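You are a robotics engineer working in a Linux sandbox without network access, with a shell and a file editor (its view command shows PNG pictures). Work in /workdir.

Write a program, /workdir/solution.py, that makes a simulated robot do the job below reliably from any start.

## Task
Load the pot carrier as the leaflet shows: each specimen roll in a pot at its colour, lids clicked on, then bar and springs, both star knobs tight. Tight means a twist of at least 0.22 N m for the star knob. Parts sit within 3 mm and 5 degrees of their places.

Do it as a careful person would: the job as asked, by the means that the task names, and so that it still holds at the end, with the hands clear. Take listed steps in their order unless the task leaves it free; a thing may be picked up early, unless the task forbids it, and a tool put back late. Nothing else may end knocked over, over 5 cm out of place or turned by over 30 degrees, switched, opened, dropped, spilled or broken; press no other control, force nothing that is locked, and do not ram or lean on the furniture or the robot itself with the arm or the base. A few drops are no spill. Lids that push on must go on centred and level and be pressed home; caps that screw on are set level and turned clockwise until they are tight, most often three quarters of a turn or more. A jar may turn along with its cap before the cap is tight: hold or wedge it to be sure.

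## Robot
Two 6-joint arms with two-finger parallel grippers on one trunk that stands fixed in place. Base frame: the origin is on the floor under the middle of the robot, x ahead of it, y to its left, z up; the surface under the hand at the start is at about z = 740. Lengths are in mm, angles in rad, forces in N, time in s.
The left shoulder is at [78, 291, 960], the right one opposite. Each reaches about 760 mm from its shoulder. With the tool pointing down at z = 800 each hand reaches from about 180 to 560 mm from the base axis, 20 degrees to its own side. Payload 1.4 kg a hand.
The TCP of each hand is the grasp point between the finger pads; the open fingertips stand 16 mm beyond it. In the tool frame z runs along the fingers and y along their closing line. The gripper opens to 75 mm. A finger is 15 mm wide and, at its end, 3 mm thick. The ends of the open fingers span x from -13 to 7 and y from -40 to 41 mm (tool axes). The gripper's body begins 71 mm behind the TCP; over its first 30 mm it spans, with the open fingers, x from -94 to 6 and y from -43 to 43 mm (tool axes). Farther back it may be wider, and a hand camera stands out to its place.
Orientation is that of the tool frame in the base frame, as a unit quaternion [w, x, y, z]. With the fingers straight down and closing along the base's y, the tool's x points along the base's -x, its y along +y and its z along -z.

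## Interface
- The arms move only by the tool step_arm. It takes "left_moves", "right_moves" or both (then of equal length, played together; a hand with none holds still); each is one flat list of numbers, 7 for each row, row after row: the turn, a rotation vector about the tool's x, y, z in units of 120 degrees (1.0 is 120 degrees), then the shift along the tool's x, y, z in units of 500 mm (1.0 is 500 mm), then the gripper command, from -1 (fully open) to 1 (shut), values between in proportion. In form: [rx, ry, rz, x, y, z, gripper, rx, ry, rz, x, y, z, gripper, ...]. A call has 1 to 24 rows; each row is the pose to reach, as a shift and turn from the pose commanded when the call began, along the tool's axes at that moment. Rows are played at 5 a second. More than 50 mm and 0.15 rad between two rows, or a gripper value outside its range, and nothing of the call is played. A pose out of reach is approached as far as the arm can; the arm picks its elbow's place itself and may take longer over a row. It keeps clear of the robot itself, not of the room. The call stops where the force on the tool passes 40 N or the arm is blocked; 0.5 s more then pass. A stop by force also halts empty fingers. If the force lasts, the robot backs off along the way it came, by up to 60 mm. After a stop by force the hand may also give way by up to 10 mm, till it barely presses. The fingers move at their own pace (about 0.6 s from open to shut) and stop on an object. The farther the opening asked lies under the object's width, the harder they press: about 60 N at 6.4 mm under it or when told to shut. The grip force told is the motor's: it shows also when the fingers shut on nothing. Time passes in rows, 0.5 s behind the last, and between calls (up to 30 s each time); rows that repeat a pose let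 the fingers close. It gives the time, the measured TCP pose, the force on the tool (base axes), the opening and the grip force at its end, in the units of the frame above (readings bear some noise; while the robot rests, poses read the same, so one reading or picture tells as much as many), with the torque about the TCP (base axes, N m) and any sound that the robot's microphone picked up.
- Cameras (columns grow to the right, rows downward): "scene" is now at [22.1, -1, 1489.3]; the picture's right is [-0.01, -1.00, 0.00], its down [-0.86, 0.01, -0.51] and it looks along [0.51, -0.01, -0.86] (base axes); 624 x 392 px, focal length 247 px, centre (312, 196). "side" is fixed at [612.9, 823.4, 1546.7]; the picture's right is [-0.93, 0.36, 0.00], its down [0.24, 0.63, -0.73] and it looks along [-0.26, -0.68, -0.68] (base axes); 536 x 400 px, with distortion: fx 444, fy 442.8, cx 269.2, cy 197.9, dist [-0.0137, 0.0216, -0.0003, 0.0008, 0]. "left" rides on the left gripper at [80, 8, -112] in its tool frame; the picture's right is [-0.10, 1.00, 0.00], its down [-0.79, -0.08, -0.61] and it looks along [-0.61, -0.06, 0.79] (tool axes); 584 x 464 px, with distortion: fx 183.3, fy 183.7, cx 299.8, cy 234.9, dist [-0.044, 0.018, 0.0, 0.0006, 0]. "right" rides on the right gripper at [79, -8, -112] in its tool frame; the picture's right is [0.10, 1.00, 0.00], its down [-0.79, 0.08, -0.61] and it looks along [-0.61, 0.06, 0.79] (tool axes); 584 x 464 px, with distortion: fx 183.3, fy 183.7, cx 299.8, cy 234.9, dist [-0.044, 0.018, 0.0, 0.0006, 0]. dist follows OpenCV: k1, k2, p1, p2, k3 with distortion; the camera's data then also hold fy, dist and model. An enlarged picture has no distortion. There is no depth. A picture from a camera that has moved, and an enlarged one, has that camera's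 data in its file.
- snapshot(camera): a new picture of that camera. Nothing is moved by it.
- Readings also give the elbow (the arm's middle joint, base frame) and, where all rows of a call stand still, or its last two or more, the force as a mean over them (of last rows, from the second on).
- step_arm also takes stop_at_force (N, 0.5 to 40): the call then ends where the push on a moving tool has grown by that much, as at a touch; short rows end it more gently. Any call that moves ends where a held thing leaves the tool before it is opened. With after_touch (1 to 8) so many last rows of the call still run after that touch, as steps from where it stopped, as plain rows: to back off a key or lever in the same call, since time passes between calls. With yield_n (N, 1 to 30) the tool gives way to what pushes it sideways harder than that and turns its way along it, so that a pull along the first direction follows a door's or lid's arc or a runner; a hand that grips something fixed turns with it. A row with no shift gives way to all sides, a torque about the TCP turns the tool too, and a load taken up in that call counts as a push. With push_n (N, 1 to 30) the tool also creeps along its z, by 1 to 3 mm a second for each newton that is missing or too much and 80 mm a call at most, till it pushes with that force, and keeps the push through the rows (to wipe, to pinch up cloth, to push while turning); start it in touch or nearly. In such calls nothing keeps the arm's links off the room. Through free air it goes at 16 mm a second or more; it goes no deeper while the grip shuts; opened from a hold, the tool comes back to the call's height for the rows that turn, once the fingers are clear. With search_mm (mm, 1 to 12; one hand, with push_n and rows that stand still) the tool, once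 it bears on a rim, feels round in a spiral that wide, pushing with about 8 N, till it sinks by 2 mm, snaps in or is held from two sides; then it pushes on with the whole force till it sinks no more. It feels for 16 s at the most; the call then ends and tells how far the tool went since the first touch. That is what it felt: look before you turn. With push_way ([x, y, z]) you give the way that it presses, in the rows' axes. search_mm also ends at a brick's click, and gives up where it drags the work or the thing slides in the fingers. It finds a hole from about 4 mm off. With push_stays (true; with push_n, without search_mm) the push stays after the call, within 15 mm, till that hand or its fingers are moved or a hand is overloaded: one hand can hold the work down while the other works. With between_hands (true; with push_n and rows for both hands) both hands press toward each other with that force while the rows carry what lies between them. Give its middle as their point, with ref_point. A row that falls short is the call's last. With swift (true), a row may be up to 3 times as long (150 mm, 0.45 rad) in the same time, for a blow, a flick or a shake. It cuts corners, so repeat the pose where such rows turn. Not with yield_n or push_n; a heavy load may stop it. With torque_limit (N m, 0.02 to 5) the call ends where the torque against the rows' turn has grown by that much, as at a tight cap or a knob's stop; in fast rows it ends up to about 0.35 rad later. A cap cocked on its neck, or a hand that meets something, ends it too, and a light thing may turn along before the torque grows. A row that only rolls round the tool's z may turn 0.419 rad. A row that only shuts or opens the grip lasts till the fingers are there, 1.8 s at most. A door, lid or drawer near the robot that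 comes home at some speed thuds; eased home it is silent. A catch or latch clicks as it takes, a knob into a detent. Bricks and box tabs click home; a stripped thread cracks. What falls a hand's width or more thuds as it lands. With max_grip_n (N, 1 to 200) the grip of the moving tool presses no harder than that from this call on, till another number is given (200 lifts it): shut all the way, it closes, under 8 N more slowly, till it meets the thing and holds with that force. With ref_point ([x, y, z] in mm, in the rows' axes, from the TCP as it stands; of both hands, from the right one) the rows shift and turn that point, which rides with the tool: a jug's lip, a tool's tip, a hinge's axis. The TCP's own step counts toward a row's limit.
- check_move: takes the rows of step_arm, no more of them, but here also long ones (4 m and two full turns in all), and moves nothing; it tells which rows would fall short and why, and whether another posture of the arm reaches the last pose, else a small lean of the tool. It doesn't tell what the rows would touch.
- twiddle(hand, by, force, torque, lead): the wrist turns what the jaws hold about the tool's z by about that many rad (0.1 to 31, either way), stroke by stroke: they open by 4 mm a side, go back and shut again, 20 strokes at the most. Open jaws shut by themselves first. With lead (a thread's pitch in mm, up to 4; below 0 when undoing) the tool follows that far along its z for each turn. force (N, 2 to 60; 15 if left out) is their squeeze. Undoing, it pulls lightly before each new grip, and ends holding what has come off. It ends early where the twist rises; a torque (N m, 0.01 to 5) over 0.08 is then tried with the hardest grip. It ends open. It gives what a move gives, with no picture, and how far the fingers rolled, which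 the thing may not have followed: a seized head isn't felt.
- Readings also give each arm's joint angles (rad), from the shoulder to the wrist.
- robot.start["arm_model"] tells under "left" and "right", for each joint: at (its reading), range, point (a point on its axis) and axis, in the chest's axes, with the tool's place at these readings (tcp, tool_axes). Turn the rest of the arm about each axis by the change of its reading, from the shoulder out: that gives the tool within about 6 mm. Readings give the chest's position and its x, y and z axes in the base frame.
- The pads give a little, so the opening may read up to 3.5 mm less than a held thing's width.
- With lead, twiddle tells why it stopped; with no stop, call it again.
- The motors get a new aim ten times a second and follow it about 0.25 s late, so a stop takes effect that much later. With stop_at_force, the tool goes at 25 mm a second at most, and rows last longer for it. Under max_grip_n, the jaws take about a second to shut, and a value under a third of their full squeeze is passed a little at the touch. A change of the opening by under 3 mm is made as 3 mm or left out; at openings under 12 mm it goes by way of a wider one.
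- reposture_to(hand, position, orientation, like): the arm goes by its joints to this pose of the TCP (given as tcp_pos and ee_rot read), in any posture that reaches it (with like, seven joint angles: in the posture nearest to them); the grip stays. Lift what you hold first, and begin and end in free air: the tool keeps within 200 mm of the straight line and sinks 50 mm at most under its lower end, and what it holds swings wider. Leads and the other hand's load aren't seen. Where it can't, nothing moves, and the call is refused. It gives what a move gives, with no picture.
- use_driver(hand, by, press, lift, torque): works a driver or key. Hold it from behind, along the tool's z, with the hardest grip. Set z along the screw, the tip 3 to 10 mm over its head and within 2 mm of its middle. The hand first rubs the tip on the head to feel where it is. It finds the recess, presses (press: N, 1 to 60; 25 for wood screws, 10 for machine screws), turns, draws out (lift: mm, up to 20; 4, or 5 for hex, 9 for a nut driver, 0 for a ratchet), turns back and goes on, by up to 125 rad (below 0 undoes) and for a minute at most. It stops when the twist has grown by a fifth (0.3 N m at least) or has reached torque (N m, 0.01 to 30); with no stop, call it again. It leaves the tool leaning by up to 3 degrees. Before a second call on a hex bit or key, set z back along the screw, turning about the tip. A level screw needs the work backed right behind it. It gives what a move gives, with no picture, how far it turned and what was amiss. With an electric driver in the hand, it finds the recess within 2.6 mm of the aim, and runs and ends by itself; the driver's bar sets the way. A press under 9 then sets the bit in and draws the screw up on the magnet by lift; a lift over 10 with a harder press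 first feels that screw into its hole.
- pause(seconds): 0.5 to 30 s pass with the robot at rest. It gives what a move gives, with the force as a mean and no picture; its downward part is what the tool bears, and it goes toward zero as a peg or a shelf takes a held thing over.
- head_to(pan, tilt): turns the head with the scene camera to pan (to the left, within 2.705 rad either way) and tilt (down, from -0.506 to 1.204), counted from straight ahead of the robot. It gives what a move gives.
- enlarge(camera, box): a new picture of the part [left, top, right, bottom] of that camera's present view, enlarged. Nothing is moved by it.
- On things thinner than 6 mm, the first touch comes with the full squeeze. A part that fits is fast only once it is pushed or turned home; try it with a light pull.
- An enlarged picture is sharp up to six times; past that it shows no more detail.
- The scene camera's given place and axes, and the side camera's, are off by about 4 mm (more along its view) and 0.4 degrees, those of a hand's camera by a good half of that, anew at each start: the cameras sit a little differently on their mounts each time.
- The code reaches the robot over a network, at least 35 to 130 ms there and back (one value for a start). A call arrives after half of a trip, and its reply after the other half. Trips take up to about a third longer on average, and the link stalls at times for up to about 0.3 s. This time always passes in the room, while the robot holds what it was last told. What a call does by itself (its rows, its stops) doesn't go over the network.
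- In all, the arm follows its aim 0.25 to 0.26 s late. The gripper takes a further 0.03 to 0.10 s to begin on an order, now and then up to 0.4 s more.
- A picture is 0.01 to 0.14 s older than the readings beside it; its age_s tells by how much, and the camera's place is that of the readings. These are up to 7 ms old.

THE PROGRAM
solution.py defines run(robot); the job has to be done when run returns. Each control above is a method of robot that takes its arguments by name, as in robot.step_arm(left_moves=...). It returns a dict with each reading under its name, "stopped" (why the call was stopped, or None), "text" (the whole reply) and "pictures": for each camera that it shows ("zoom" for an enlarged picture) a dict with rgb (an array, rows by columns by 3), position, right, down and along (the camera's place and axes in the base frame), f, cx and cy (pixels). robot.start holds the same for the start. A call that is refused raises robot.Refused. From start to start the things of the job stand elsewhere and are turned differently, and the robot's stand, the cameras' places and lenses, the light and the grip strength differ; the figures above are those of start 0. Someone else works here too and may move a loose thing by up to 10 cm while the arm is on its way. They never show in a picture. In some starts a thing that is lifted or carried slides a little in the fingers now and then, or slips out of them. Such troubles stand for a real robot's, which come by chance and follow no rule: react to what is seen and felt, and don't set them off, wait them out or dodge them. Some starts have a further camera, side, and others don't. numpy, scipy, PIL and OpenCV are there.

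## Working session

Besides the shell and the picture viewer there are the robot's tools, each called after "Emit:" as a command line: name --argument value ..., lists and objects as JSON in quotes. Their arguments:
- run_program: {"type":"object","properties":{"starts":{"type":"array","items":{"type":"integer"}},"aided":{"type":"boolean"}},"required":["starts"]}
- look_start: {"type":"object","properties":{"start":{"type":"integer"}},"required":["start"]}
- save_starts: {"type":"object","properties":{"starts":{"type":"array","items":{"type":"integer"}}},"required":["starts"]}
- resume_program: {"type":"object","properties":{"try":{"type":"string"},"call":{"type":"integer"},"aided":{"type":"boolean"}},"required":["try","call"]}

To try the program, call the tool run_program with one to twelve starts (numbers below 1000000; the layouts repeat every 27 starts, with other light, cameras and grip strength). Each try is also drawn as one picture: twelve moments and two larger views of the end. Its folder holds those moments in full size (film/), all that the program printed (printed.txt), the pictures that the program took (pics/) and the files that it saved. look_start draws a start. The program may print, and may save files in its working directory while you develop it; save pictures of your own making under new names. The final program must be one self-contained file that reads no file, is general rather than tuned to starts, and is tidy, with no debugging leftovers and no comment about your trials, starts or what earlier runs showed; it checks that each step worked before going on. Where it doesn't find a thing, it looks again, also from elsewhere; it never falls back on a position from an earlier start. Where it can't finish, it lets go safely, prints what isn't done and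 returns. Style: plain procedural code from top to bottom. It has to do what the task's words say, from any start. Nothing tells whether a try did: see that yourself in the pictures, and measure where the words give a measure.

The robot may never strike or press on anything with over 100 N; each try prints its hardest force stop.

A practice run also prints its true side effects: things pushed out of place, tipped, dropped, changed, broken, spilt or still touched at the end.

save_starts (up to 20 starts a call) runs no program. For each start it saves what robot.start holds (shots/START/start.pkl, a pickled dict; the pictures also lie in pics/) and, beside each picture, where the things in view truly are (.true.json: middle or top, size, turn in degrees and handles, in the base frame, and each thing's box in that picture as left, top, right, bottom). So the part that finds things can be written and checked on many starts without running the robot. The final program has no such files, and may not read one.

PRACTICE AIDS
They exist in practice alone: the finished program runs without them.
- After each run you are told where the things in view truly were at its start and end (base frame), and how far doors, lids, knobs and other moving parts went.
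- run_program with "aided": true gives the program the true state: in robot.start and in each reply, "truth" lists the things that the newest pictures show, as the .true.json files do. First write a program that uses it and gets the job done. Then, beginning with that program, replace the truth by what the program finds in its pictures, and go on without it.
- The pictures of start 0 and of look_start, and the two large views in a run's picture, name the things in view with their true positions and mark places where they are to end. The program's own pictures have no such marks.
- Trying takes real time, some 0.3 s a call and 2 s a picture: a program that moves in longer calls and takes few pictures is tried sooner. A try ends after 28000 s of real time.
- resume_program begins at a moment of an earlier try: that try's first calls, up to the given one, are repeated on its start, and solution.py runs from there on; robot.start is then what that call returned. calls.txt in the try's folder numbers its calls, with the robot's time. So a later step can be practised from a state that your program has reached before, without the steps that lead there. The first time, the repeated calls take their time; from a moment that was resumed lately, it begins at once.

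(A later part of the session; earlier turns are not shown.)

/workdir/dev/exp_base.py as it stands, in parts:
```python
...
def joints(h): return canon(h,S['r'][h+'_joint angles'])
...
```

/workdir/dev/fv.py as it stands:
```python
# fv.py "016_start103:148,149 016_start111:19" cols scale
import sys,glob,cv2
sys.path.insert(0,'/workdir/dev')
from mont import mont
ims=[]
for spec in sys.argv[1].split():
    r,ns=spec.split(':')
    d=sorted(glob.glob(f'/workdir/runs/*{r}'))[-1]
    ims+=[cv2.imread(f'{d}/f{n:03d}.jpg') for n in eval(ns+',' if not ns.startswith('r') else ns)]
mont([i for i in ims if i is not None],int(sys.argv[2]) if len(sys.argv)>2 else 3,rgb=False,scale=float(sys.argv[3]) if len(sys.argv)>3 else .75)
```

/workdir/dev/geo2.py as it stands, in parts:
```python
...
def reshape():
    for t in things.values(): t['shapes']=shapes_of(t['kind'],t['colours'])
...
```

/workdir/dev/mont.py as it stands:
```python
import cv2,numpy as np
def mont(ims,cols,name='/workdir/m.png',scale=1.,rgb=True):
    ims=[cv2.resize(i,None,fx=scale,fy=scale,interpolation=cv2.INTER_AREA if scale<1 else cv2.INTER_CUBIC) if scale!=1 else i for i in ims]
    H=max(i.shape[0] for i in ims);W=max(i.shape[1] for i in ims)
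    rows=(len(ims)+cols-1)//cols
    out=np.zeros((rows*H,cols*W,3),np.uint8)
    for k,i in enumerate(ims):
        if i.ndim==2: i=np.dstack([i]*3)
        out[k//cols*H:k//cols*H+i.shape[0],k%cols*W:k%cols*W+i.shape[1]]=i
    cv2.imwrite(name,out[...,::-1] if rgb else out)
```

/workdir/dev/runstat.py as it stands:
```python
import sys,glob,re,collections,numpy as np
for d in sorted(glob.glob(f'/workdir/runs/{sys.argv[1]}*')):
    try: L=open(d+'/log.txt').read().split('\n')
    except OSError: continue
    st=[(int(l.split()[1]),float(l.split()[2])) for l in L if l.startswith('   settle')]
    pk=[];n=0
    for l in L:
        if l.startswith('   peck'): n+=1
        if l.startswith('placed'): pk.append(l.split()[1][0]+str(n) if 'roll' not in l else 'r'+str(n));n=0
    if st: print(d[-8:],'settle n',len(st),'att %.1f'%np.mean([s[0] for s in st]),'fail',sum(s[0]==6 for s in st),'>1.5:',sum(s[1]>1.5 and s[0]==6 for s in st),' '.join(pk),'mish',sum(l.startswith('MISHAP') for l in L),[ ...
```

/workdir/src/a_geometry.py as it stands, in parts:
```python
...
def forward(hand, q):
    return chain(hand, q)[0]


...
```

Emit:
run_program --starts '[131,115,113,119,138,127,128,129,137,132,122,124]'

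```text
start 131: the program ran to its end; ended at 1563 s after 1122 calls; force stops 0; side effects: none; picture: runs/019_start131/film.png
truly, at the start (base frame, mm): small test pot middle [180.0, 653.0, 780.0], turned 101.0 degrees; red specimen roll middle [166.0, 457.0, 772.0], turned -97.0 degrees; small test pot middle [191.0, 539.0, 780.0], turned -79.0 degrees; yellow specimen roll middle [127.0, 494.0, 772.0], turned -132.0 degrees; small test pot middle [309.0, 751.0, 780.0], turned 173.0 degrees; green specimen roll middle [284.0, 522.0, 772.0], turned 22.0 degrees; small test pot middle [428.0, 550.0, 780.0], turned 138.0 degrees; blue specimen roll middle [83.0, 564.0, 772.0], turned 169.0 degrees; clamp bar middle [375.0, 255.0, 747.0], turned -39.0 degrees; clamp spring middle [547.0, 59.0, 750.0], turned -121.0 degrees; clamp spring middle [628.0, 58.0, 750.0], turned 31.0 degrees; test pot lid middle [566.0, 192.0, 748.0], turned 5.0 degrees; test pot lid middle [706.0, 94.0, 748.0], turned 48.0 degrees; test pot lid middle [759.0, 354.0, 748.0], turned 174.0 degrees; test pot lid middle [742.0, 191.0, 748.0], turned 91.0 degrees; star knob middle [624.0, 128.0, 752.0], turned -128.0 degrees
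truly, at the end (base frame, mm): small test pot middle [485.0, 364.0, 792.0], turned 2.0 degrees; red specimen roll middle [379.0, 466.0, 788.0], turned -175.0 degrees; small test pot middle [536.0, 312.0, 792.0], turned -175.0 degrees; yellow specimen roll middle [430.0, 414.0, 788.0], turned 180.0 degrees; small test pot middle [383.0, 465.0, 792.0], turned 151.0 degrees; green specimen roll middle [482.0, 363.0, 788.0], turned -86.0 degrees; small test pot middle [435.0, 414.0, 792.0], turned 115.0 degrees; blue specimen roll middle [532.0, 310.0, 788.0], turned 77.0 degrees; clamp bar middle [375.0, 255.0, 747.0], turned -39.0 degrees; clamp spring middle [547.0, 59.0, 750.0], turned -121.0 degrees; clamp spring middle [628.0, 58.0, 750.0], turned 31.0 degrees; test pot lid middle [383.0, 465.0, 831.0], turned 51.0 degrees; test pot lid middle [706.0, 94.0, 748.0], turned 48.0 degrees; test pot lid middle [759.0, 354.0, 748.0], turned 174.0 degrees; test pot lid middle [742.0, 191.0, 748.0], turned 91.0 degrees; star knob middle [624.0, 128.0, 752.0], turned -128.0 degrees
Mishap: the lid 3 is not where it was
Mishap: the lid 3 is not where it was
Mishap: the lid 3 is not where it was
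Mishap: the lid 3 is not where it was
Mishap: the lid 3 cannot be brought to its place
Mishap: the lid 3 cannot be brought to its place
Mishap: the lid 3 is not where it was
Mishap: the lid 3 cannot be brought to its place
Not done: lid 2 of 4 is not loaded; lid 2 of 4 is not fastened

start 115: the program ran to its end; ended at 334 s after 229 calls; force stops 0; side effects: none; picture: runs/019_start115/film.png
truly, at the start (base frame, mm): small test pot middle [60.0, 684.0, 780.0], turned 43.0 degrees; red specimen roll middle [160.0, 548.0, 772.0], turned -1.0 degrees; small test pot middle [180.0, 663.0, 780.0], turned 71.0 degrees; yellow specimen roll middle [-17.0, 587.0, 772.0], turned 26.0 degrees; small test pot middle [204.0, 829.0, 780.0], turned -20.0 degrees; green specimen roll middle [225.0, 500.0, 772.0], turned 150.0 degrees; small test pot middle [273.0, 576.0, 780.0], turned -134.0 degrees; blue specimen roll middle [84.0, 589.0, 772.0], turned 136.0 degrees; clamp bar middle [354.0, 311.0, 747.0], turned -45.0 degrees; clamp spring middle [466.0, 263.0, 750.0], turned 8.0 degrees; clamp spring middle [584.0, 65.0, 750.0], turned -2.0 degrees; test pot lid middle [559.0, 228.0, 748.0], turned -114.0 degrees; test pot lid middle [776.0, 143.0, 748.0], turned -47.0 degrees; test pot lid middle [616.0, 333.0, 748.0], turned 174.0 degrees; test pot lid middle [718.0, 197.0, 748.0], turned -58.0 degrees; star knob middle [443.0, 114.0, 752.0], turned -41.0 degrees
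truly, at the end (base frame, mm): small test pot middle [399.0, 451.0, 792.0], turned -89.0 degrees; red specimen roll middle [160.0, 548.0, 772.0], turned -1.0 degrees; small test pot middle [501.0, 349.0, 792.0], turned -43.0 degrees; yellow specimen roll middle [-17.0, 587.0, 772.0], turned 26.0 degrees; small test pot middle [204.0, 829.0, 780.0], turned -20.0 degrees; green specimen roll middle [225.0, 500.0, 772.0], turned 150.0 degrees; small test pot middle [449.0, 399.0, 792.0], turned 97.0 degrees; blue specimen roll middle [84.0, 589.0, 772.0], turned 136.0 degrees; clamp bar middle [354.0, 311.0, 747.0], turned -45.0 degrees; clamp spring middle [466.0, 263.0, 750.0], turned 8.0 degrees; clamp spring middle [584.0, 65.0, 750.0], turned -2.0 degrees; test pot lid middle [559.0, 228.0, 748.0], turned -114.0 degrees; test pot lid middle [776.0, 143.0, 748.0], turned -47.0 degrees; test pot lid middle [616.0, 333.0, 748.0], turned 174.0 degrees; test pot lid middle [718.0, 197.0, 748.0], turned -58.0 degrees; star knob middle [443.0, 114.0, 752.0], turned -41.0 degrees
Mishap: the fingers did not get round the pot 2
Mishap: the left arm was stopped on its way
Mishap: the pot 2 is out of reach
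Mishap: the pot 2 is out of reach
Mishap: the pot 2 is out of reach
Mishap: the pot 2 is out of reach
Mishap: the pot 2 is out of reach
Mishap: the pot 2 is out of reach
Not done: pot 4 of 4 is not loaded; roll 1 of 4 is not loaded

start 113: the program ran to its end; ended at 1621 s after 1029 calls; force stops 0; side effects: none; picture: runs/019_start113/film.png
truly, at the start (base frame, mm): small test pot middle [537.0, 333.0, 780.0], turned -142.0 degrees; red specimen roll middle [381.0, 254.0, 772.0], turned -14.0 degrees; small test pot middle [410.0, 177.0, 780.0], turned -79.0 degrees; yellow specimen roll middle [524.0, 427.0, 772.0], turned -137.0 degrees; small test pot middle [561.0, 251.0, 780.0], turned -40.0 degrees; green specimen roll middle [541.0, 175.0, 772.0], turned 103.0 degrees; small test pot middle [747.0, 165.0, 780.0], turned -90.0 degrees; blue specimen roll middle [482.0, 222.0, 772.0], turned -178.0 degrees; clamp bar middle [427.0, -67.0, 747.0], turned -89.0 degrees; clamp spring middle [481.0, -260.0, 750.0], turned 134.0 degrees; clamp spring middle [371.0, -410.0, 750.0], turned -113.0 degrees; test pot lid middle [667.0, -212.0, 748.0], turned 99.0 degrees; test pot lid middle [576.0, -380.0, 748.0], turned 30.0 degrees; test pot lid middle [749.0, -198.0, 748.0], turned -179.0 degrees; test pot lid middle [640.0, -474.0, 748.0], turned 16.0 degrees; star knob middle [479.0, -347.0, 752.0], turned 37.0 degrees
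truly, at the end (base frame, mm): small test pot middle [600.0, -86.0, 792.0], turned -154.0 degrees; small test pot middle [600.0, -158.0, 792.0], turned -177.0 degrees; yellow specimen roll middle [598.0, -13.0, 788.0], turned 143.0 degrees; small test pot middle [599.0, -14.0, 792.0], turned -63.0 degrees; green specimen roll middle [599.0, -85.0, 788.0], turned 79.0 degrees; small test pot middle [600.0, 58.0, 792.0], turned -63.0 degrees; blue specimen roll middle [599.0, -160.0, 788.0], turned 107.0 degrees; clamp bar middle [427.0, -67.0, 747.0], turned -89.0 degrees; clamp spring middle [481.0, -260.0, 750.0], turned 134.0 degrees; clamp spring middle [371.0, -410.0, 750.0], turned -113.0 degrees; test pot lid middle [600.0, -86.0, 831.0], turned 138.0 degrees; test pot lid middle [600.0, 58.0, 831.0], turned 69.0 degrees; test pot lid middle [750.0, -198.0, 748.0], turned -179.0 degrees; test pot lid middle [599.0, -14.0, 831.0], turned 91.0 degrees; star knob middle [479.0, -347.0, 752.0], turned 37.0 degrees; star knob middle [434.0, -523.0, 752.0], turned -66.0 degrees
Mishap: the pot 1 is not where it was
Mishap: the lid 1 is not where it was
Mishap: the lid 1 is not where it was
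Mishap: the lid 1 is not where it was
Mishap: the lid 1 is not where it was
Mishap: the lid 1 is not where it was
Mishap: the lid 1 is not where it was
Mishap: the lid 1 is not where it was
Mishap: the lid 1 is out of reach
Mishap: the lid 1 is out of reach
Mishap: the lid 1 is out of reach
Mishap: the lid 1 is out of reach
Mishap: the lid 1 is out of reach
Mishap: the lid 1 is out of reach
Mishap: the lid 1 is out of reach
Mishap: the lid 1 is out of reach
Not done: lid 4 of 4 is not loaded; lid 4 of 4 is not fastened

start 119: the program ran to its end; ended at 2278 s after 1638 calls; force stops 0; side effects: none; picture: runs/019_start119/film.png
truly, at the start (base frame, mm): small test pot middle [548.0, 110.0, 780.0], turned -11.0 degrees; red specimen roll middle [397.0, 110.0, 772.0], turned -107.0 degrees; small test pot middle [516.0, 205.0, 780.0], turned -21.0 degrees; yellow specimen roll middle [490.0, 364.0, 772.0], turned 28.0 degrees; small test pot middle [776.0, 211.0, 780.0], turned -126.0 degrees; green specimen roll middle [359.0, -28.0, 772.0], turned 95.0 degrees; small test pot middle [636.0, -14.0, 780.0], turned -76.0 degrees; blue specimen roll middle [361.0, 181.0, 772.0], turned -134.0 degrees; clamp bar middle [474.0, -83.0, 747.0], turned -88.0 degrees; clamp spring middle [387.0, -407.0, 750.0], turned -140.0 degrees; clamp spring middle [350.0, -470.0, 750.0], turned 25.0 degrees; test pot lid middle [460.0, -319.0, 748.0], turned -90.0 degrees; test pot lid middle [565.0, -472.0, 748.0], turned 33.0 degrees; test pot lid middle [624.0, -316.0, 748.0], turned 101.0 degrees; test pot lid middle [711.0, -410.0, 748.0], turned -5.0 degrees; star knob middle [344.0, -282.0, 752.0], turned 99.0 degrees
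truly, at the end (base frame, mm): small test pot middle [550.0, -137.0, 792.0], turned 16.0 degrees; red specimen roll middle [546.0, 9.0, 788.0], turned -85.0 degrees; small test pot middle [550.0, -208.0, 792.0], turned -33.0 degrees; yellow specimen roll middle [548.0, -66.0, 788.0], turned -90.0 degrees; small test pot middle [549.0, 8.0, 792.0], turned -133.0 degrees; green specimen roll middle [548.0, -137.0, 788.0], turned 72.0 degrees; small test pot middle [550.0, -64.0, 792.0], turned -118.0 degrees; blue specimen roll middle [551.0, -209.0, 788.0], turned 174.0 degrees; clamp bar middle [549.0, -100.0, 846.0], turned -90.0 degrees; clamp spring middle [550.0, -265.0, 863.0], turned -117.0 degrees; clamp spring middle [551.0, 65.0, 863.0], turned 115.0 degrees; test pot lid middle [550.0, -137.0, 831.0], turned -93.0 degrees; test pot lid middle [549.0, 8.0, 831.0], turned 90.0 degrees; test pot lid middle [550.0, -64.0, 831.0], turned 159.0 degrees; test pot lid middle [550.0, -208.0, 831.0], turned -57.0 degrees; star knob middle [550.0, 65.0, 886.0], turned 58.0 degrees
The carrier is loaded.

start 138: the program ran to its end; ended at 2345 s after 1705 calls; force stops 0; side effects: none; picture: runs/019_start138/film.png
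truly, at the start (base frame, mm): small test pot middle [595.0, 323.0, 780.0], turned -150.0 degrees; red specimen roll middle [436.0, 94.0, 772.0], turned 1.0 degrees; small test pot middle [520.0, 200.0, 780.0], turned -8.0 degrees; yellow specimen roll middle [330.0, 195.0, 772.0], turned -16.0 degrees; small test pot middle [738.0, 231.0, 780.0], turned -76.0 degrees; green specimen roll middle [334.0, 80.0, 772.0], turned 95.0 degrees; small test pot middle [638.0, 106.0, 780.0], turned 88.0 degrees; blue specimen roll middle [511.0, 114.0, 772.0], turned -74.0 degrees; clamp bar middle [417.0, -134.0, 747.0], turned -86.0 degrees; clamp spring middle [475.0, -403.0, 750.0], turned -135.0 degrees; clamp spring middle [326.0, -434.0, 750.0], turned -61.0 degrees; test pot lid middle [509.0, -313.0, 748.0], turned -108.0 degrees; test pot lid middle [536.0, -452.0, 748.0], turned -166.0 degrees; test pot lid middle [669.0, -391.0, 748.0], turned -2.0 degrees; test pot lid middle [790.0, -387.0, 748.0], turned 161.0 degrees; star knob middle [401.0, -399.0, 752.0], turned -164.0 degrees
truly, at the end (base frame, mm): small test pot middle [550.0, -136.0, 792.0], turned 166.0 degrees; red specimen roll middle [548.0, 5.0, 788.0], turned 25.0 degrees; small test pot middle [550.0, -207.0, 792.0], turned -20.0 degrees; yellow specimen roll middle [548.0, -62.0, 788.0], turned -52.0 degrees; small test pot middle [550.0, 8.0, 792.0], turned -133.0 degrees; green specimen roll middle [548.0, -136.0, 788.0], turned 59.0 degrees; small test pot middle [550.0, -65.0, 792.0], turned 58.0 degrees; blue specimen roll middle [549.0, -207.0, 788.0], turned -112.0 degrees; clamp bar middle [549.0, -99.0, 846.0], turned -90.0 degrees; clamp spring middle [550.0, 65.0, 863.0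], turned -83.0 degrees; clamp spring middle [550.0, -264.0, 863.0], turned -19.0 degrees; test pot lid middle [550.0, -136.0, 831.0], turned -125.0 degrees; test pot lid middle [550.0, 8.0, 831.0], turned -115.0 degrees; test pot lid middle [550.0, -65.0, 831.0], turned 39.0 degrees; test pot lid middle [550.0, -207.0, 831.0], turned 129.0 degrees; star knob middle [550.0, -265.0, 886.0], turned -140.0 degrees
Mishap: something seems to have moved: lid 2
Mishap: the spring 1 cannot be set down as it is held
The carrier is loaded.

start 127: the program ran to its end; ended at 2397 s after 1888 calls; force stops 0; side effects: none; picture: runs/019_start127/film.png
truly, at the start (base frame, mm): small test pot middle [539.0, 262.0, 780.0], turned -116.0 degrees; red specimen roll middle [358.0, 176.0, 772.0], turned -30.0 degrees; small test pot middle [430.0, 193.0, 780.0], turned -84.0 degrees; yellow specimen roll middle [382.0, 332.0, 772.0], turned -90.0 degrees; small test pot middle [608.0, 342.0, 780.0], turned 162.0 degrees; green specimen roll middle [348.0, 54.0, 772.0], turned -80.0 degrees; small test pot middle [625.0, 185.0, 780.0], turned 69.0 degrees; blue specimen roll middle [506.0, 179.0, 772.0], turned -120.0 degrees; clamp bar middle [447.0, -55.0, 747.0], turned 97.0 degrees; clamp spring middle [403.0, -270.0, 750.0], turned -124.0 degrees; clamp spring middle [432.0, -362.0, 750.0], turned -104.0 degrees; test pot lid middle [537.0, -264.0, 748.0], turned -122.0 degrees; test pot lid middle [655.0, -494.0, 748.0], turned -76.0 degrees; test pot lid middle [622.0, -213.0, 748.0], turned -102.0 degrees; test pot lid middle [757.0, -344.0, 748.0], turned -84.0 degrees; star knob middle [373.0, -346.0, 752.0], turned -113.0 degrees
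truly, at the end (base frame, mm): small test pot middle [550.0, -86.0, 792.0], turned -155.0 degrees; red specimen roll middle [549.0, 59.0, 788.0], turned -27.0 degrees; small test pot middle [549.0, -158.0, 792.0], turned 180.0 degrees; yellow specimen roll middle [550.0, -13.0, 788.0], turned -125.0 degrees; small test pot middle [551.0, -13.0, 792.0], turned 109.0 degrees; green specimen roll middle [548.0, -86.0, 788.0], turned -107.0 degrees; small test pot middle [550.0, 58.0, 792.0], turned 6.0 degrees; blue specimen roll middle [549.0, -161.0, 788.0], turned -170.0 degrees; clamp bar middle [447.0, -55.0, 747.0], turned 97.0 degrees; clamp spring middle [403.0, -270.0, 750.0], turned -124.0 degrees; clamp spring middle [432.0, -362.0, 750.0], turned -104.0 degrees; test pot lid middle [550.0, 58.0, 831.0], turned -162.0 degrees; test pot lid middle [630.0, -544.0, 748.0], turned -76.0 degrees; test pot lid middle [622.0, -213.0, 748.0], turned -102.0 degrees; test pot lid middle [674.0, -340.0, 748.0], turned -112.0 degrees; star knob middle [373.0, -346.0, 752.0], turned -113.0 degrees
Mishap: the lid 2 is not where it was
Mishap: the lid 1 is not where it was
Mishap: the lid 1 does not go in
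Mishap: the lid 1 does not go in
Mishap: the lid 1 does not go in
Mishap: the lid 1 does not go in
Mishap: the lid 1 does not go in
Mishap: the lid 1 does not go in
Mishap: the lid 1 does not go in
Not done: lid 2 of 4 is not loaded; lid 2 of 4 is not fastened

start 128: the program ran to its end; ended at 2702 s after 1900 calls; force stops 0; side effects: none; picture: runs/019_start128/film.png
truly, at the start (base frame, mm): small test pot middle [489.0, 482.0, 780.0], turned 21.0 degrees; red specimen roll middle [405.0, 226.0, 772.0], turned 179.0 degrees; small test pot middle [515.0, 301.0, 780.0], turned 124.0 degrees; yellow specimen roll middle [391.0, 537.0, 772.0], turned -142.0 degrees; small test pot middle [636.0, 395.0, 780.0], turned -33.0 degrees; green specimen roll middle [344.0, 111.0, 772.0], turned -63.0 degrees; small test pot middle [676.0, 306.0, 780.0], turned 40.0 degrees; blue specimen roll middle [363.0, 424.0, 772.0], turned -47.0 degrees; clamp bar middle [428.0, -1.0, 747.0], turned -98.0 degrees; clamp spring middle [387.0, -225.0, 750.0], turned -84.0 degrees; clamp spring middle [391.0, -339.0, 750.0], turned 92.0 degrees; test pot lid middle [637.0, -86.0, 748.0], turned -67.0 degrees; test pot lid middle [515.0, -364.0, 748.0], turned -171.0 degrees; test pot lid middle [534.0, -179.0, 748.0], turned -98.0 degrees; test pot lid middle [636.0, -212.0, 748.0], turned 92.0 degrees; star knob middle [437.0, -281.0, 752.0], turned -91.0 degrees
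truly, at the end (base frame, mm): small test pot middle [550.0, 14.0, 792.0], turned -38.0 degrees; red specimen roll middle [546.0, 161.0, 788.0], turned -173.0 degrees; small test pot middle [549.0, -58.0, 792.0], turned 87.0 degrees; yellow specimen roll middle [548.0, 88.0, 788.0], turned 158.0 degrees; small test pot middle [550.0, 87.0, 792.0], turned -90.0 degrees; green specimen roll middle [552.0, 11.0, 788.0], turned -69.0 degrees; small test pot middle [550.0, 159.0, 792.0], turned 95.0 degrees; blue specimen roll middle [546.0, -57.0, 788.0], turned -129.0 degrees; clamp bar middle [550.0, 49.0, 846.0], turned -90.0 degrees; clamp spring middle [550.0, -115.0, 863.0], turned -75.0 degrees; clamp spring middle [550.0, 215.0, 863.0], turned -176.0 degrees; test pot lid middle [549.0, -58.0, 831.0], turned -24.0 degrees; test pot lid middle [550.0, 87.0, 831.0], turned -53.0 degrees; test pot lid middle [550.0, 159.0, 831.0], turned -22.0 degrees; test pot lid middle [550.0, 14.0, 831.0], turned 91.0 degrees; star knob middle [550.0, -115.0, 886.0], turned 135.0 degrees
Mishap: the lid 3 is not where it was
Mishap: the left arm was stopped on its way
The carrier is loaded.

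start 129: the program ran to its end; ended at 2078 s after 1517 calls; force stops 0; side effects: none; picture: runs/019_start129/film.png
truly, at the start (base frame, mm): small test pot middle [463.0, 465.0, 780.0], turned 131.0 degrees; red specimen roll middle [352.0, 364.0, 772.0], turned 60.0 degrees; small test pot middle [467.0, 376.0, 780.0], turned -16.0 degrees; yellow specimen roll middle [359.0, 459.0, 772.0], turned -9.0 degrees; small test pot middle [702.0, 440.0, 780.0], turned -84.0 degrees; green specimen roll middle [383.0, 299.0, 772.0], turned -120.0 degrees; small test pot middle [589.0, 230.0, 780.0], turned -132.0 degrees; blue specimen roll middle [275.0, 438.0, 772.0], turned 106.0 degrees; clamp bar middle [333.0, 25.0, 747.0], turned -99.0 degrees; clamp spring middle [359.0, -223.0, 750.0], turned -95.0 degrees; clamp spring middle [283.0, -360.0, 750.0], turned 96.0 degrees; test pot lid middle [507.0, -260.0, 748.0], turned -3.0 degrees; test pot lid middle [531.0, -350.0, 748.0], turned 100.0 degrees; test pot lid middle [622.0, -152.0, 748.0], turned 8.0 degrees; test pot lid middle [652.0, -231.0, 748.0], turned -90.0 degrees; star knob middle [332.0, -271.0, 752.0], turned -162.0 degrees
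truly, at the end (base frame, mm): small test pot middle [499.0, -58.0, 792.0], turned 59.0 degrees; red specimen roll middle [497.0, 161.0, 788.0], turned 7.0 degrees; small test pot middle [499.0, 14.0, 792.0], turned -83.0 degrees; yellow specimen roll middle [496.0, 85.0, 788.0], turned -62.0 degrees; small test pot middle [499.0, 158.0, 792.0], turned -30.0 degrees; green specimen roll middle [497.0, 16.0, 788.0], turned -153.0 degrees; small test pot middle [499.0, 86.0, 792.0], turned 180.0 degrees; blue specimen roll middle [496.0, -58.0, 788.0], turned -1.0 degrees; clamp bar middle [499.0, 51.0, 846.0], turned -90.0 degrees; clamp spring middle [499.0, 216.0, 863.0], turned -17.0 degrees; clamp spring middle [499.0, -115.0, 863.0], turned 169.0 degrees; test pot lid middle [499.0, 158.0, 831.0], turned 86.0 degrees; test pot lid middle [499.0, 86.0, 831.0], turned 147.0 degrees; test pot lid middle [499.0, 14.0, 831.0], turned 41.0 degrees; test pot lid middle [499.0, -58.0, 831.0], turned -20.0 degrees; star knob middle [500.0, 215.0, 886.0], turned -75.0 degrees
Mishap: the spring 2 cannot be set down as it is held
The carrier is loaded.

start 137: the program ran to its end; ended at 1939 s after 1377 calls; force stops 0; side effects: none; picture: runs/019_start137/film.png
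truly, at the start (base frame, mm): small test pot middle [504.0, 453.0, 780.0], turned -80.0 degrees; red specimen roll middle [329.0, 345.0, 772.0], turned -94.0 degrees; small test pot middle [439.0, 380.0, 780.0], turned 178.0 degrees; yellow specimen roll middle [266.0, 537.0, 772.0], turned 88.0 degrees; small test pot middle [607.0, 385.0, 780.0], turned 146.0 degrees; green specimen roll middle [493.0, 300.0, 772.0], turned -43.0 degrees; small test pot middle [551.0, 151.0, 780.0], turned 102.0 degrees; blue specimen roll middle [379.0, 269.0, 772.0], turned -86.0 degrees; clamp bar middle [283.0, 96.0, 747.0], turned -79.0 degrees; clamp spring middle [230.0, -241.0, 750.0], turned -57.0 degrees; clamp spring middle [393.0, -199.0, 750.0], turned -109.0 degrees; test pot lid middle [324.0, -166.0, 748.0], turned -87.0 degrees; test pot lid middle [523.0, -225.0, 748.0], turned -74.0 degrees; test pot lid middle [585.0, -74.0, 748.0], turned -118.0 degrees; test pot lid middle [629.0, -260.0, 748.0], turned -35.0 degrees; star knob middle [251.0, -133.0, 752.0], turned -74.0 degrees
truly, at the end (base frame, mm): small test pot middle [450.0, 14.0, 792.0], turned -171.0 degrees; red specimen roll middle [448.0, 157.0, 788.0], turned -141.0 degrees; small test pot middle [449.0, -58.0, 792.0], turned 88.0 degrees; yellow specimen roll middle [448.0, 86.0, 788.0], turned 10.0 degrees; small test pot middle [449.0, 158.0, 792.0], turned 57.0 degrees; green specimen roll middle [448.0, 15.0, 788.0], turned -79.0 degrees; small test pot middle [450.0, 86.0, 792.0], turned 42.0 degrees; blue specimen roll middle [446.0, -55.0, 788.0], turned -111.0 degrees; clamp bar middle [450.0, 51.0, 846.0], turned -90.0 degrees; clamp spring middle [450.0, -115.0, 863.0],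 turned -70.0 degrees; clamp spring middle [450.0, 214.0, 863.0], turned -65.0 degrees; test pot lid middle [449.0, 158.0, 831.0], turned -83.0 degrees; test pot lid middle [450.0, 86.0, 831.0], turned -38.0 degrees; test pot lid middle [449.0, -58.0, 831.0], turned -79.0 degrees; test pot lid middle [450.0, 14.0, 831.0], turned 1.0 degrees; star knob middle [450.0, -115.0, 886.0], turned -86.0 degrees
The carrier is loaded.

start 132: the program ran to its end; ended at 2026 s after 1440 calls; force stops 0; side effects: none; picture: runs/019_start132/film.png
truly, at the start (base frame, mm): small test pot middle [388.0, 320.0, 780.0], turned -169.0 degrees; red specimen roll middle [291.0, 235.0, 772.0], turned -135.0 degrees; small test pot middle [543.0, 172.0, 780.0], turned -83.0 degrees; yellow specimen roll middle [411.0, 387.0, 772.0], turned -43.0 degrees; small test pot middle [440.0, 230.0, 780.0], turned 72.0 degrees; green specimen roll middle [352.0, 138.0, 772.0], turned -41.0 degrees; small test pot middle [583.0, 262.0, 780.0], turned 171.0 degrees; blue specimen roll middle [357.0, 220.0, 772.0], turned 176.0 degrees; clamp bar middle [336.0, -84.0, 747.0], turned -84.0 degrees; clamp spring middle [267.0, -257.0, 750.0], turned 87.0 degrees; clamp spring middle [302.0, -450.0, 750.0], turned -129.0 degrees; test pot lid middle [428.0, -262.0, 748.0], turned -71.0 degrees; test pot lid middle [440.0, -464.0, 748.0], turned 62.0 degrees; test pot lid middle [664.0, -304.0, 748.0], turned -144.0 degrees; test pot lid middle [554.0, -474.0, 748.0], turned -154.0 degrees; star knob middle [460.0, -387.0, 752.0], turned -73.0 degrees
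truly, at the end (base frame, mm): small test pot middle [499.0, -86.0, 792.0], turned 140.0 degrees; red specimen roll middle [501.0, 61.0, 788.0], turned -136.0 degrees; small test pot middle [500.0, 57.0, 792.0], turned -156.0 degrees; yellow specimen roll middle [498.0, -10.0, 788.0], turned -90.0 degrees; small test pot middle [500.0, -158.0, 792.0], turned 36.0 degrees; green specimen roll middle [499.0, -85.0, 788.0], turned -72.0 degrees; small test pot middle [500.0, -15.0, 792.0], turned 116.0 degrees; blue specimen roll middle [499.0, -157.0, 788.0], turned 116.0 degrees; clamp bar middle [501.0, -50.0, 846.0], turned -90.0 degrees; clamp spring middle [500.0, -214.0, 863.0], turned 39.0 degrees; clamp spring middle [500.0, 116.0, 863.0], turned -19.0 degrees; test pot lid middle [500.0, -15.0, 831.0], turned -43.0 degrees; test pot lid middle [500.0, -158.0, 831.0], turned 97.0 degrees; test pot lid middle [499.0, -86.0, 831.0], turned -106.0 degrees; test pot lid middle [500.0, 57.0, 831.0], turned -84.0 degrees; star knob middle [500.0, 115.0, 886.0], turned -33.0 degrees
The carrier is loaded.

start 122: the program ran to its end; ended at 1978 s after 1368 calls; force stops 0; side effects: none; picture: runs/019_start122/film.png
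truly, at the start (base frame, mm): small test pot middle [332.0, 328.0, 780.0], turned -20.0 degrees; red specimen roll middle [267.0, 184.0, 772.0], turned -40.0 degrees; small test pot middle [466.0, 222.0, 780.0], turned -104.0 degrees; yellow specimen roll middle [251.0, 405.0, 772.0], turned -98.0 degrees; small test pot middle [606.0, 349.0, 780.0], turned -38.0 degrees; green specimen roll middle [232.0, 45.0, 772.0], turned -54.0 degrees; small test pot middle [516.0, 299.0, 780.0], turned -156.0 degrees; blue specimen roll middle [241.0, 302.0, 772.0], turned -91.0 degrees; clamp bar middle [308.0, -36.0, 747.0], turned -97.0 degrees; clamp spring middle [381.0, -216.0, 750.0], turned 0.0 degrees; clamp spring middle [296.0, -288.0, 750.0], turned 142.0 degrees; test pot lid middle [588.0, -264.0, 748.0], turned -66.0 degrees; test pot lid middle [466.0, -319.0, 748.0], turned -123.0 degrees; test pot lid middle [641.0, -362.0, 748.0], turned 80.0 degrees; test pot lid middle [511.0, -435.0, 748.0], turned 41.0 degrees; star knob middle [383.0, -317.0, 752.0], turned -161.0 degrees
truly, at the end (base frame, mm): small test pot middle [449.0, -14.0, 792.0], turned -95.0 degrees; red specimen roll middle [446.0, 60.0, 788.0], turned -40.0 degrees; small test pot middle [450.0, -86.0, 792.0], turned -151.0 degrees; yellow specimen roll middle [448.0, -15.0, 788.0], turned -136.0 degrees; small test pot middle [450.0, 58.0, 792.0], turned -122.0 degrees; green specimen roll middle [448.0, -86.0, 788.0], turned -112.0 degrees; small test pot middle [449.0, -158.0, 792.0], turned 141.0 degrees; blue specimen roll middle [447.0, -156.0, 788.0], turned -70.0 degrees; clamp bar middle [449.0, -49.0, 846.0], turned -90.0 degrees; clamp spring middle [450.0, -214.0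, 863.0], turned 10.0 degrees; clamp spring middle [451.0, 115.0, 863.0], turned 125.0 degrees; test pot lid middle [450.0, -86.0, 831.0], turned -30.0 degrees; test pot lid middle [450.0, 58.0, 831.0], turned -72.0 degrees; test pot lid middle [449.0, -158.0, 831.0], turned 160.0 degrees; test pot lid middle [449.0, -14.0, 831.0], turned 106.0 degrees; star knob middle [450.0, 115.0, 886.0], turned -109.0 degrees
Mishap: something seems to have moved: lid 2
The carrier is loaded.

start 124: the program ran to its end; ended at 2012 s after 1432 calls; force stops 0; side effects: none; picture: runs/019_start124/film.png
truly, at the start (base frame, mm): small test pot middle [322.0, 164.0, 780.0], turned 148.0 degrees; red specimen roll middle [426.0, 181.0, 772.0], turned -160.0 degrees; small test pot middle [511.0, 169.0, 780.0], turned -88.0 degrees; yellow specimen roll middle [440.0, 349.0, 772.0], turned -120.0 degrees; small test pot middle [486.0, 256.0, 780.0], turned -133.0 degrees; green specimen roll middle [418.0, 122.0, 772.0], turned 43.0 degrees; small test pot middle [569.0, 257.0, 780.0], turned 141.0 degrees; blue specimen roll middle [377.0, 351.0, 772.0], turned 154.0 degrees; clamp bar middle [357.0, -133.0, 747.0], turned -82.0 degrees; clamp spring middle [348.0, -405.0, 750.0], turned -170.0 degrees; clamp spring middle [309.0, -449.0, 750.0], turned 164.0 degrees; test pot lid middle [470.0, -313.0, 748.0], turned -80.0 degrees; test pot lid middle [541.0, -423.0, 748.0], turned -93.0 degrees; test pot lid middle [608.0, -339.0, 748.0], turned -153.0 degrees; test pot lid middle [699.0, -412.0, 748.0], turned 110.0 degrees; star knob middle [365.0, -355.0, 752.0], turned -167.0 degrees
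truly, at the end (base frame, mm): small test pot middle [500.0, -85.0, 792.0], turned 143.0 degrees; red specimen roll middle [497.0, 60.0, 788.0], turned -146.0 degrees; small test pot middle [500.0, 58.0, 792.0], turned 146.0 degrees; yellow specimen roll middle [500.0, -15.0, 788.0], turned -163.0 degrees; small test pot middle [500.0, -158.0, 792.0], turned -172.0 degrees; green specimen roll middle [497.0, -89.0, 788.0], turned 19.0 degrees; small test pot middle [499.0, -14.0, 792.0], turned 92.0 degrees; blue specimen roll middle [503.0, -161.0, 788.0], turned 75.0 degrees; clamp bar middle [500.0, -49.0, 846.0], turned -90.0 degrees; clamp spring middle [500.0, -216.0, 863.0], turned -79.0 degrees; clamp spring middle [500.0, 115.0, 863.0], turned -62.0 degrees; test pot lid middle [500.0, 58.0, 831.0], turned -38.0 degrees; test pot lid middle [499.0, -14.0, 831.0], turned -40.0 degrees; test pot lid middle [500.0, -85.0, 831.0], turned -105.0 degrees; test pot lid middle [500.0, -158.0, 831.0], turned 72.0 degrees; star knob middle [500.0, 115.0, 886.0], turned -113.0 degrees
The carrier is loaded.
```

```bash
cd /workdir
python3 dev/runstat.py 019; grep -n -m1 "MISHAP" runs/019_start131/log.txt; awk '/checkpoint load_lid-108/{f=1} f' runs/019_start131/log.txt | grep -v "settle\|call" | head -40 | cut -c1-230
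```

```text
start113 settle n 66 att 3.1 fail 17 >1.5: 11 p1 p1 p1 p1 r1 r1 r1 r1 l2 l1 l1 mish 16 ['1591.2']
start115 settle n 13 att 2.5 fail 2 >1.5: 2 p1 p1 p1 mish 8 ['222.8']
start119 settle n 121 att 3.2 fail 33 >1.5: 15 p1 p1 p1 p1 r1 r1 r1 r1 l1 l1 l2 l1 b4 s1 s1 k1 k1 mish 0 ['2266.7']
start122 settle n 96 att 2.7 fail 16 >1.5: 9 p1 p1 p1 p1 r1 r1 r1 r1 l1 l1 l1 l1 b1 s1 s2 k1 k1 mish 1 ['1963.7']
start124 settle n 104 att 2.9 fail 18 >1.5: 9 p1 p1 p1 p2 r1 r1 r1 r1 l1 l1 l1 l1 b1 s1 s1 k1 k1 mish 0 ['1997.4']
start127 settle n 221 att 3.7 fail 72 >1.5: 27 p1 p1 p1 p1 r1 r1 r1 r1 l1 mish 9 ['728.9']
start128 settle n 151 att 2.9 fail 31 >1.5: 15 p1 p1 p1 p1 r1 r1 r1 r1 l4 l2 l2 l1 b7 s1 s2 k1 k2 mish 2 ['2686.0']
start129 settle n 117 att 2.8 fail 23 >1.5: 8 p1 p1 p1 p1 r1 r1 r1 r1 l1 l2 l1 l1 b1 s4 s1 k1 k1 mish 1 ['2062.2']
start131 settle n 69 att 2.8 fail 8 >1.5: 2 p1 p1 p1 p1 r1 r1 r1 r1 l1 mish 8 ['630.1']
start132 settle n 113 att 2.4 fail 13 >1.5: 8 p2 p4 p1 p1 r1 r1 r1 r1 l1 l1 l1 l2 b2 s1 s1 k1 k1 mish 0 ['2011.4']
start137 settle n 105 att 2.4 fail 13 >1.5: 6 p1 p1 p1 p1 r1 r1 r1 r1 l1 l1 l1 l1 b2 s2 s1 k1 k1 mish 0 ['1923.5']
start138 settle n 129 att 3.0 fail 27 >1.5: 6 p1 p2 p1 p1 r1 r1 r1 r1 l1 l1 l1 l2 b2 s1 s1 k2 k1 mish 2 ['2332.8']
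243:MISHAP the lid 3 is not where it was 660.4 {'call': 267, 'pic': 172}
checkpoint load_lid-108 630.1 cpu 47 rss 288
fetch lid 3 [705.76  94.52 748.  ] 0 4.93 left [ 0. 50.] False
   drag plan 1.8230574384043983 12 (array([-21.4 ,  33.79,   0.  ]), array([-14.,  71., -33., -81., -25., -68.]))
   way 0.46 [[369.0, 467.0, 876.0], [370.0, 467.0, 915.0], [690.0, 105.0, 908.0], [689.0, 105.0, 841.0]]
   look 166 {'lid 3': (1.0, 0.88)}
   head 168 {}
   look 170 {'lid 3': (0.92, 0.72)}
   look 172 {'lid 3': (1.0, 0.0), 'knob 2': (1.0, 0.77)}
   way 0.51 [[667.0, 146.0, 779.0], [672.0, 146.0, 999.0], [-54.0, 495.0, 1019.0], [-54.0, 495.0, 1019.0]]
  found lid 3 (array([705.57,  94.5 , 748.  ]), 0) [686.18 125.2  748.  ]
fetch lid 3 [705.57  94.5  748.  ] 0 4.93 left [ 0. 50.] False
   drag plan 1.818024850319236 12 (array([-21.4 ,  33.79,   0.  ]), array([-14.,  71., -33., -82., -25., -68.]))
   way 0.5 [[-54.0, 496.0, 1020.0], [-54.0, 496.0, 1020.0], [672.0, 111.0, 985.0], [688.0, 105.0, 841.0]]
   look 181 {'lid 3': (1.0, 0.88)}
   head 183 {}
   look 185 {'lid 3': (0.91, 0.75)}
   look 187 {'knob 2': (1.0, 0.78), 'lid 3': (0.89, 0.81)}
fetch lid 3 [705.09  94.85 748.  ] 0 4.9 left [ 0. 50.] False
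   drag plan 1.9787210001179045 12 (array([-21.41,  33.79,   0.  ]), array([-14.,  71., -33., -82., -25., -68.]))
   way 0.46 [[664.0, 140.0, 776.0], [667.0, 140.0, 908.0], [689.0, 106.0, 908.0], [688.0, 106.0, 841.0]]
   look 189 {'lid 3': (1.0, 0.89)}
   head 191 {}
   look 193 {'lid 3': (1.0, 0.82)}
   look 195 {'knob 2': (1.0, 0.8), 'lid 3': (0.85, 0.78)}
fetch lid 3 [705.36  94.78 748.  ] 0 4.92 left [ 0. 50.] False
   drag plan 1.8016901289935523 12 (array([-21.41,  33.79,   0.  ]), array([-14.,  71., -33., -82., -25., -68.]))
   way 0.43 [[663.0, 148.0, 774.0], [664.0, 148.0, 836.0], [688.0, 105.0, 841.0], [688.0, 105.0, 841.0]]
   look 197 {'lid 3': (1.0, 0.87)}
   head 199 {}
   look 201 {'lid 3': (0.99, 0.81)}
   look 203 {'knob 2': (1.0, 0.75), 'lid 3': (0.85, 0.8)}
fetch lid 3 [705.11  95.07 748.  ] 0 4.9 left [ 0. 50.] False
   drag plan 1.9757642793420094 12 (array([-21.42,  33.78,   0.  ]), array([-14.,  71., -33., -82., -25., -68.]))
   way 0.43 [[663.0, 141.0, 770.0], [664.0, 141.0, 836.0], [688.0, 106.0, 841.0], [688.0, 106.0, 841.0]]
   look 205 {'lid 3': (1.0, 0.87)}
   head 207 {}
   look 209 {'lid 3': (0.95, 0.81)}
   look 211 {'knob 2': (1.0, 0.77), 'lid 3': (0.87, 0.79)}
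fetch lid 3 [705.12  95.16 748.  ] 0 4.85 left [ 0. 50.] False
   drag plan 1.9751899421449104 12 (array([-21.42,  33.78,   0.  ]), array([-14.,  71., -33., -82., -25., -68.]))
```

```bash
cd /workdir; cat > dev/jt.py <<'E'
# jt.py RUN first last : read tool positions by call
from lib import *
d=sorted(glob.glob(f'/workdir/runs/*{sys.argv[1]}'))[-1]
np.set_printoptions(precision=1,suppress=True,linewidth=200)
for l in open(d+'/joints.txt'):
    w=l.split()
    if float(sys.argv[2])<=float(w[1])<=float(sys.argv[3]):
        h='left' if w[2]=='1' else 'right';a=np.array(w[5:29],float).reshape(4,6)
        A,R,G=(forward(h,np.radians(a[k])) for k in range(3))
        print(w[0],w[1],w[3],'goal',G[:3,3],'read-goal',(R-G)[:3,3],'dq',a[1]-a[2],'aim-goal',a[0]-a[2],w[-2],w[-1])
E
python3 dev/jt.py 019_start131 636 660 | cut -c1-220; python3 dev/fv.py "019_start131:165,169,170,171,172,186" 3 .72
```

```text
417 637.0 24 goal [690.1 102.5 856.1] read-goal [-65.4 187.9  74.4] dq [ 15.6 -19.4  11.   19.5   6.1  13. ] aim-goal [ 15.1 -18.    9.5  19.9   6.2  13.2] glide come_over
418 642.0 22 goal [690.1 102.5 856.1] read-goal [-1.6 -3.5 -0.7] dq [-0.3 -0.   0.2 -0.1 -0.3 -0.2] aim-goal [-0.3  0.4 -0.1  0.1 -0.2 -0.2] glide come_over
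423 645.0 8 goal [689.7 103.6 783.2] read-goal [ 0.5  3.5 -0.5] dq [ 0.3  0.1 -0.3  0.6  0.1 -0.1] aim-goal [ 0.4  0.4 -0.2  0.1  0.2  0.1] follow come_over
426 646.7 3 goal [690.5 103.9 776.5] read-goal [-1.4 -0.5 -0.6] dq [-0.1 -0.1  0.2  0.3  0.1 -0.1] aim-goal [-0.3  0.3  0.  -0.3  0.1  0.2] follow settle
427 647.7 2 goal [690.5 103.9 776.6] read-goal [ 0.8 -2.6  1.3] dq [-0.1  0.  -0.  -0.5 -0.3 -0.1] aim-goal [-0.3  0.4 -0.6 -0.5 -0.2  0.2] follow settle
428 648.8 2 goal [690.5 103.9 776.5] read-goal [-3.5 -1.4 -4.4] dq [-0.3 -0.1  0.9 -0.4  0.3  0.2] aim-goal [-0.2  0.2 -0.4  0.2  0.3  0.3] follow settle
429 649.8 2 goal [690.5 103.8 776.5] read-goal [2.  0.2 2.6] dq [ 0.   0.  -0.5  0.2  0.2 -0.1] aim-goal [ 0.4  0.4 -1.2  0.5 -0.2 -0.1] follow settle
430 650.8 2 goal [690.5 103.8 776.5] read-goal [2.  2.3 2.1] dq [ 0.3 -0.  -0.3  0.1 -0.1 -0. ] aim-goal [ 0.5  0.2 -0.3 -0.  -0.4  0.2] follow settle
431 651.8 2 goal [690.5 103.8 776.5] read-goal [-1.6 -1.9 -1.9] dq [-0.2  0.   0.4 -0.3 -0.   0.1] aim-goal [-0.2  0.3 -0.1 -0.1 -0.   0.2] follow settle
432 652.8 2 goal [690.4 103.8 776.5] read-goal [-1.5  0.1 -1.1] dq [-0.  -0.   0.   0.5  0.  -0.2] aim-goal [ 0.1  0.1 -0.9  0.5  0.  -0.1] follow settle
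433 654.1 3 goal [690.4 103.7 770.5] read-goal [ 4.2 -0.5  7.7] dq [ 0.1 -0.3 -0.5 -0.2 -0.  -0.2] aim-goal [ 0.1  0.4 -0.9 -0.2 -0.   0.1] follow touch
434 655.1 2 goal [690.4 103.7 770.5] read-goal [ 1.   0.2 -0.3] dq [ 0.   0.2 -0.3 -0.1  0.1  0.1] aim-goal [ 0.1  1.3 -0.3  1.7  0.3  0.3] touch fetch
435 657.5 9 goal [669.9 137.1 769.6] read-goal [ -8.4   1.6 -15. ] dq [ 0.1  1.1  0.   1.4 -0.3  0.1] aim-goal [0.5 1.1 0.4 2.6 0.3 0.5] follow drag
436 658.5 2 goal [669.9 137.1 769.6] read-goal [ 0.3  5.2 -3. ] dq [ 0.6  0.3 -0.1  0.1 -0.4 -0.1] aim-goal [ 0.5 -0.2 -0.4 -0.2 -0.3  0.1] lift_off fetch
```

View /workdir/m.png

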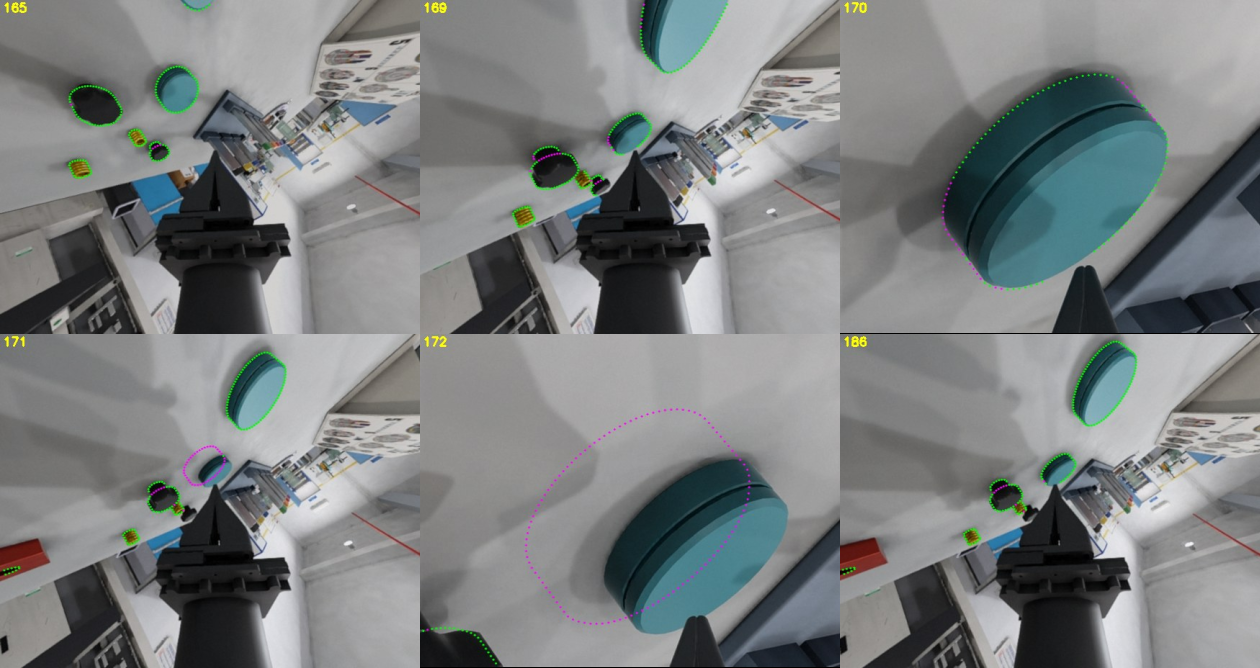

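```bash
cd /workdir; for s in 138 127 113 128 119 124 132; do echo == $s; grep "^fetch lid\|drag plan\|found lid\|MISHAP" runs/019_start$s/log.txt | grep -B1 -A3 "drag plan" | head -14 | cut -c1-150; done
```

```text
== 138
fetch lid 1 [ 786.09 -386.67  748.  ] 0 inf None None False
   drag plan 1.1446300524466468 12 (array([-126.57,  -29.67,    0.  ]), array([  -7.,   82.,  -36., -110.,   14.,   97.]))
fetch lid 1 [ 662.33 -411.88  748.  ] 0 1.62 right [ 0. 35.] False
MISHAP the spring 1 cannot be set down as it is held 1214.0 {'call': 571, 'pic': 301}
== 127
fetch lid 1 [ 754.68 -353.2   748.  ] 0 4.74 right [ 0. 50.] False
   drag plan 0.6485250713909744 12 (array([-69.8 ,   5.34,   0.  ]), array([  -5.,   68.,  -26.,  -86.,  -10., -100.]))
MISHAP the lid 1 is not where it was 756.4 {'call': 325, 'pic': 197}
  found lid 1 (array([ 671.96, -346.86,  748.  ]), 0) [ 691.77 -348.28  748.  ]
fetch lid 1 [ 671.96 -346.86  748.  ] 0 0.88 right [ 0. 35.] False
== 113
fetch lid 1 [ 746.42 -204.85  748.  ] 0 6.61 right [24. 50.] False
   drag plan 1.6557506621860796 12 (array([ -48.93, -120.44,    0.  ]), array([  2.,  75., -43., -81.,  29.,  22.]))
MISHAP the lid 1 is not where it was 1148.8 {'call': 480, 'pic': 245}
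  found lid 1 (array([ 746.73, -204.62,  748.  ]), 0) [ 702.12 -313.2   748.  ]
fetch lid 1 [ 746.73 -204.62  748.  ] 0 6.72 right [24. 50.] False
   drag plan 1.6763052993707381 12 (array([ -48.89, -120.45,    0.  ]), array([  2.,  75., -43., -80.,  29.,  22.]))
MISHAP the lid 1 is not where it was 1206.0 {'call': 498, 'pic': 260}
  found lid 1 (array([ 747.07, -204.31,  748.  ]), 0) [ 702.46 -312.86  748.  ]
fetch lid 1 [ 747.07 -204.31  748.  ] 0 6.51 right [12. 50.] False
   drag plan 1.6998364117975049 12 (array([ -48.85, -120.47,    0.  ]), array([  2.,  75., -44., -80.,  29.,  22.]))
MISHAP the lid 1 is not where it was 1261.5 {'call': 515, 'pic': 275}
  found lid 1 (array([ 747.17, -204.15,  748.  ]), 0) [ 702.81 -312.57  748.  ]
fetch lid 1 [ 747.17 -204.15  748.  ] 0 6.52 right [12. 50.] False
   drag plan 1.7102939739512064 12 (array([ -48.82, -120.48,    0.  ]), array([  2.,  75., -44., -80.,  29.,  22.]))
== 128
fetch lid 4 [ 531.2  -185.24  748.  ] 0 3.52 right [-84.  15.] (array([369.49, 105.23, 740.  ]), array([0., 0., 1.]))
   drag plan 0.3853356206952582 12 (array([-68.01, -16.56,   0.  ]), array([ 11.,  62., -31., -33.,  -4., -57.]))
fetch lid 4 [ 471.04 -199.52  748.  ] 0 2.93 left [ 0. 40.] False
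fetch lid 2 [ 510.57 -369.77  748.  ] 0 2.04 right [-72.  40.] False
fetch lid 3 [ 556.22 -249.56  748.  ] 0 1.69 right [24. 40.] False
fetch lid 1 [634.53 -93.31 748.  ] 0 5.55 right [48. 50.] (array([ 516.64, -225.93,  740.  ]), array([0., 0., 1.]))
   drag plan 1.078370318981935 12 (array([ 11.9 , -68.98,   0.  ]), array([  9.,  66., -23., -80.,  28., -59.]))
fetch lid 1 [ 644.27 -150.27  748.  ] 0 1.59 right [24. 35.] False
MISHAP the left arm was stopped on its way 1560.3 {'call': 742, 'pic': 377}
== 119
== 124
== 132
```

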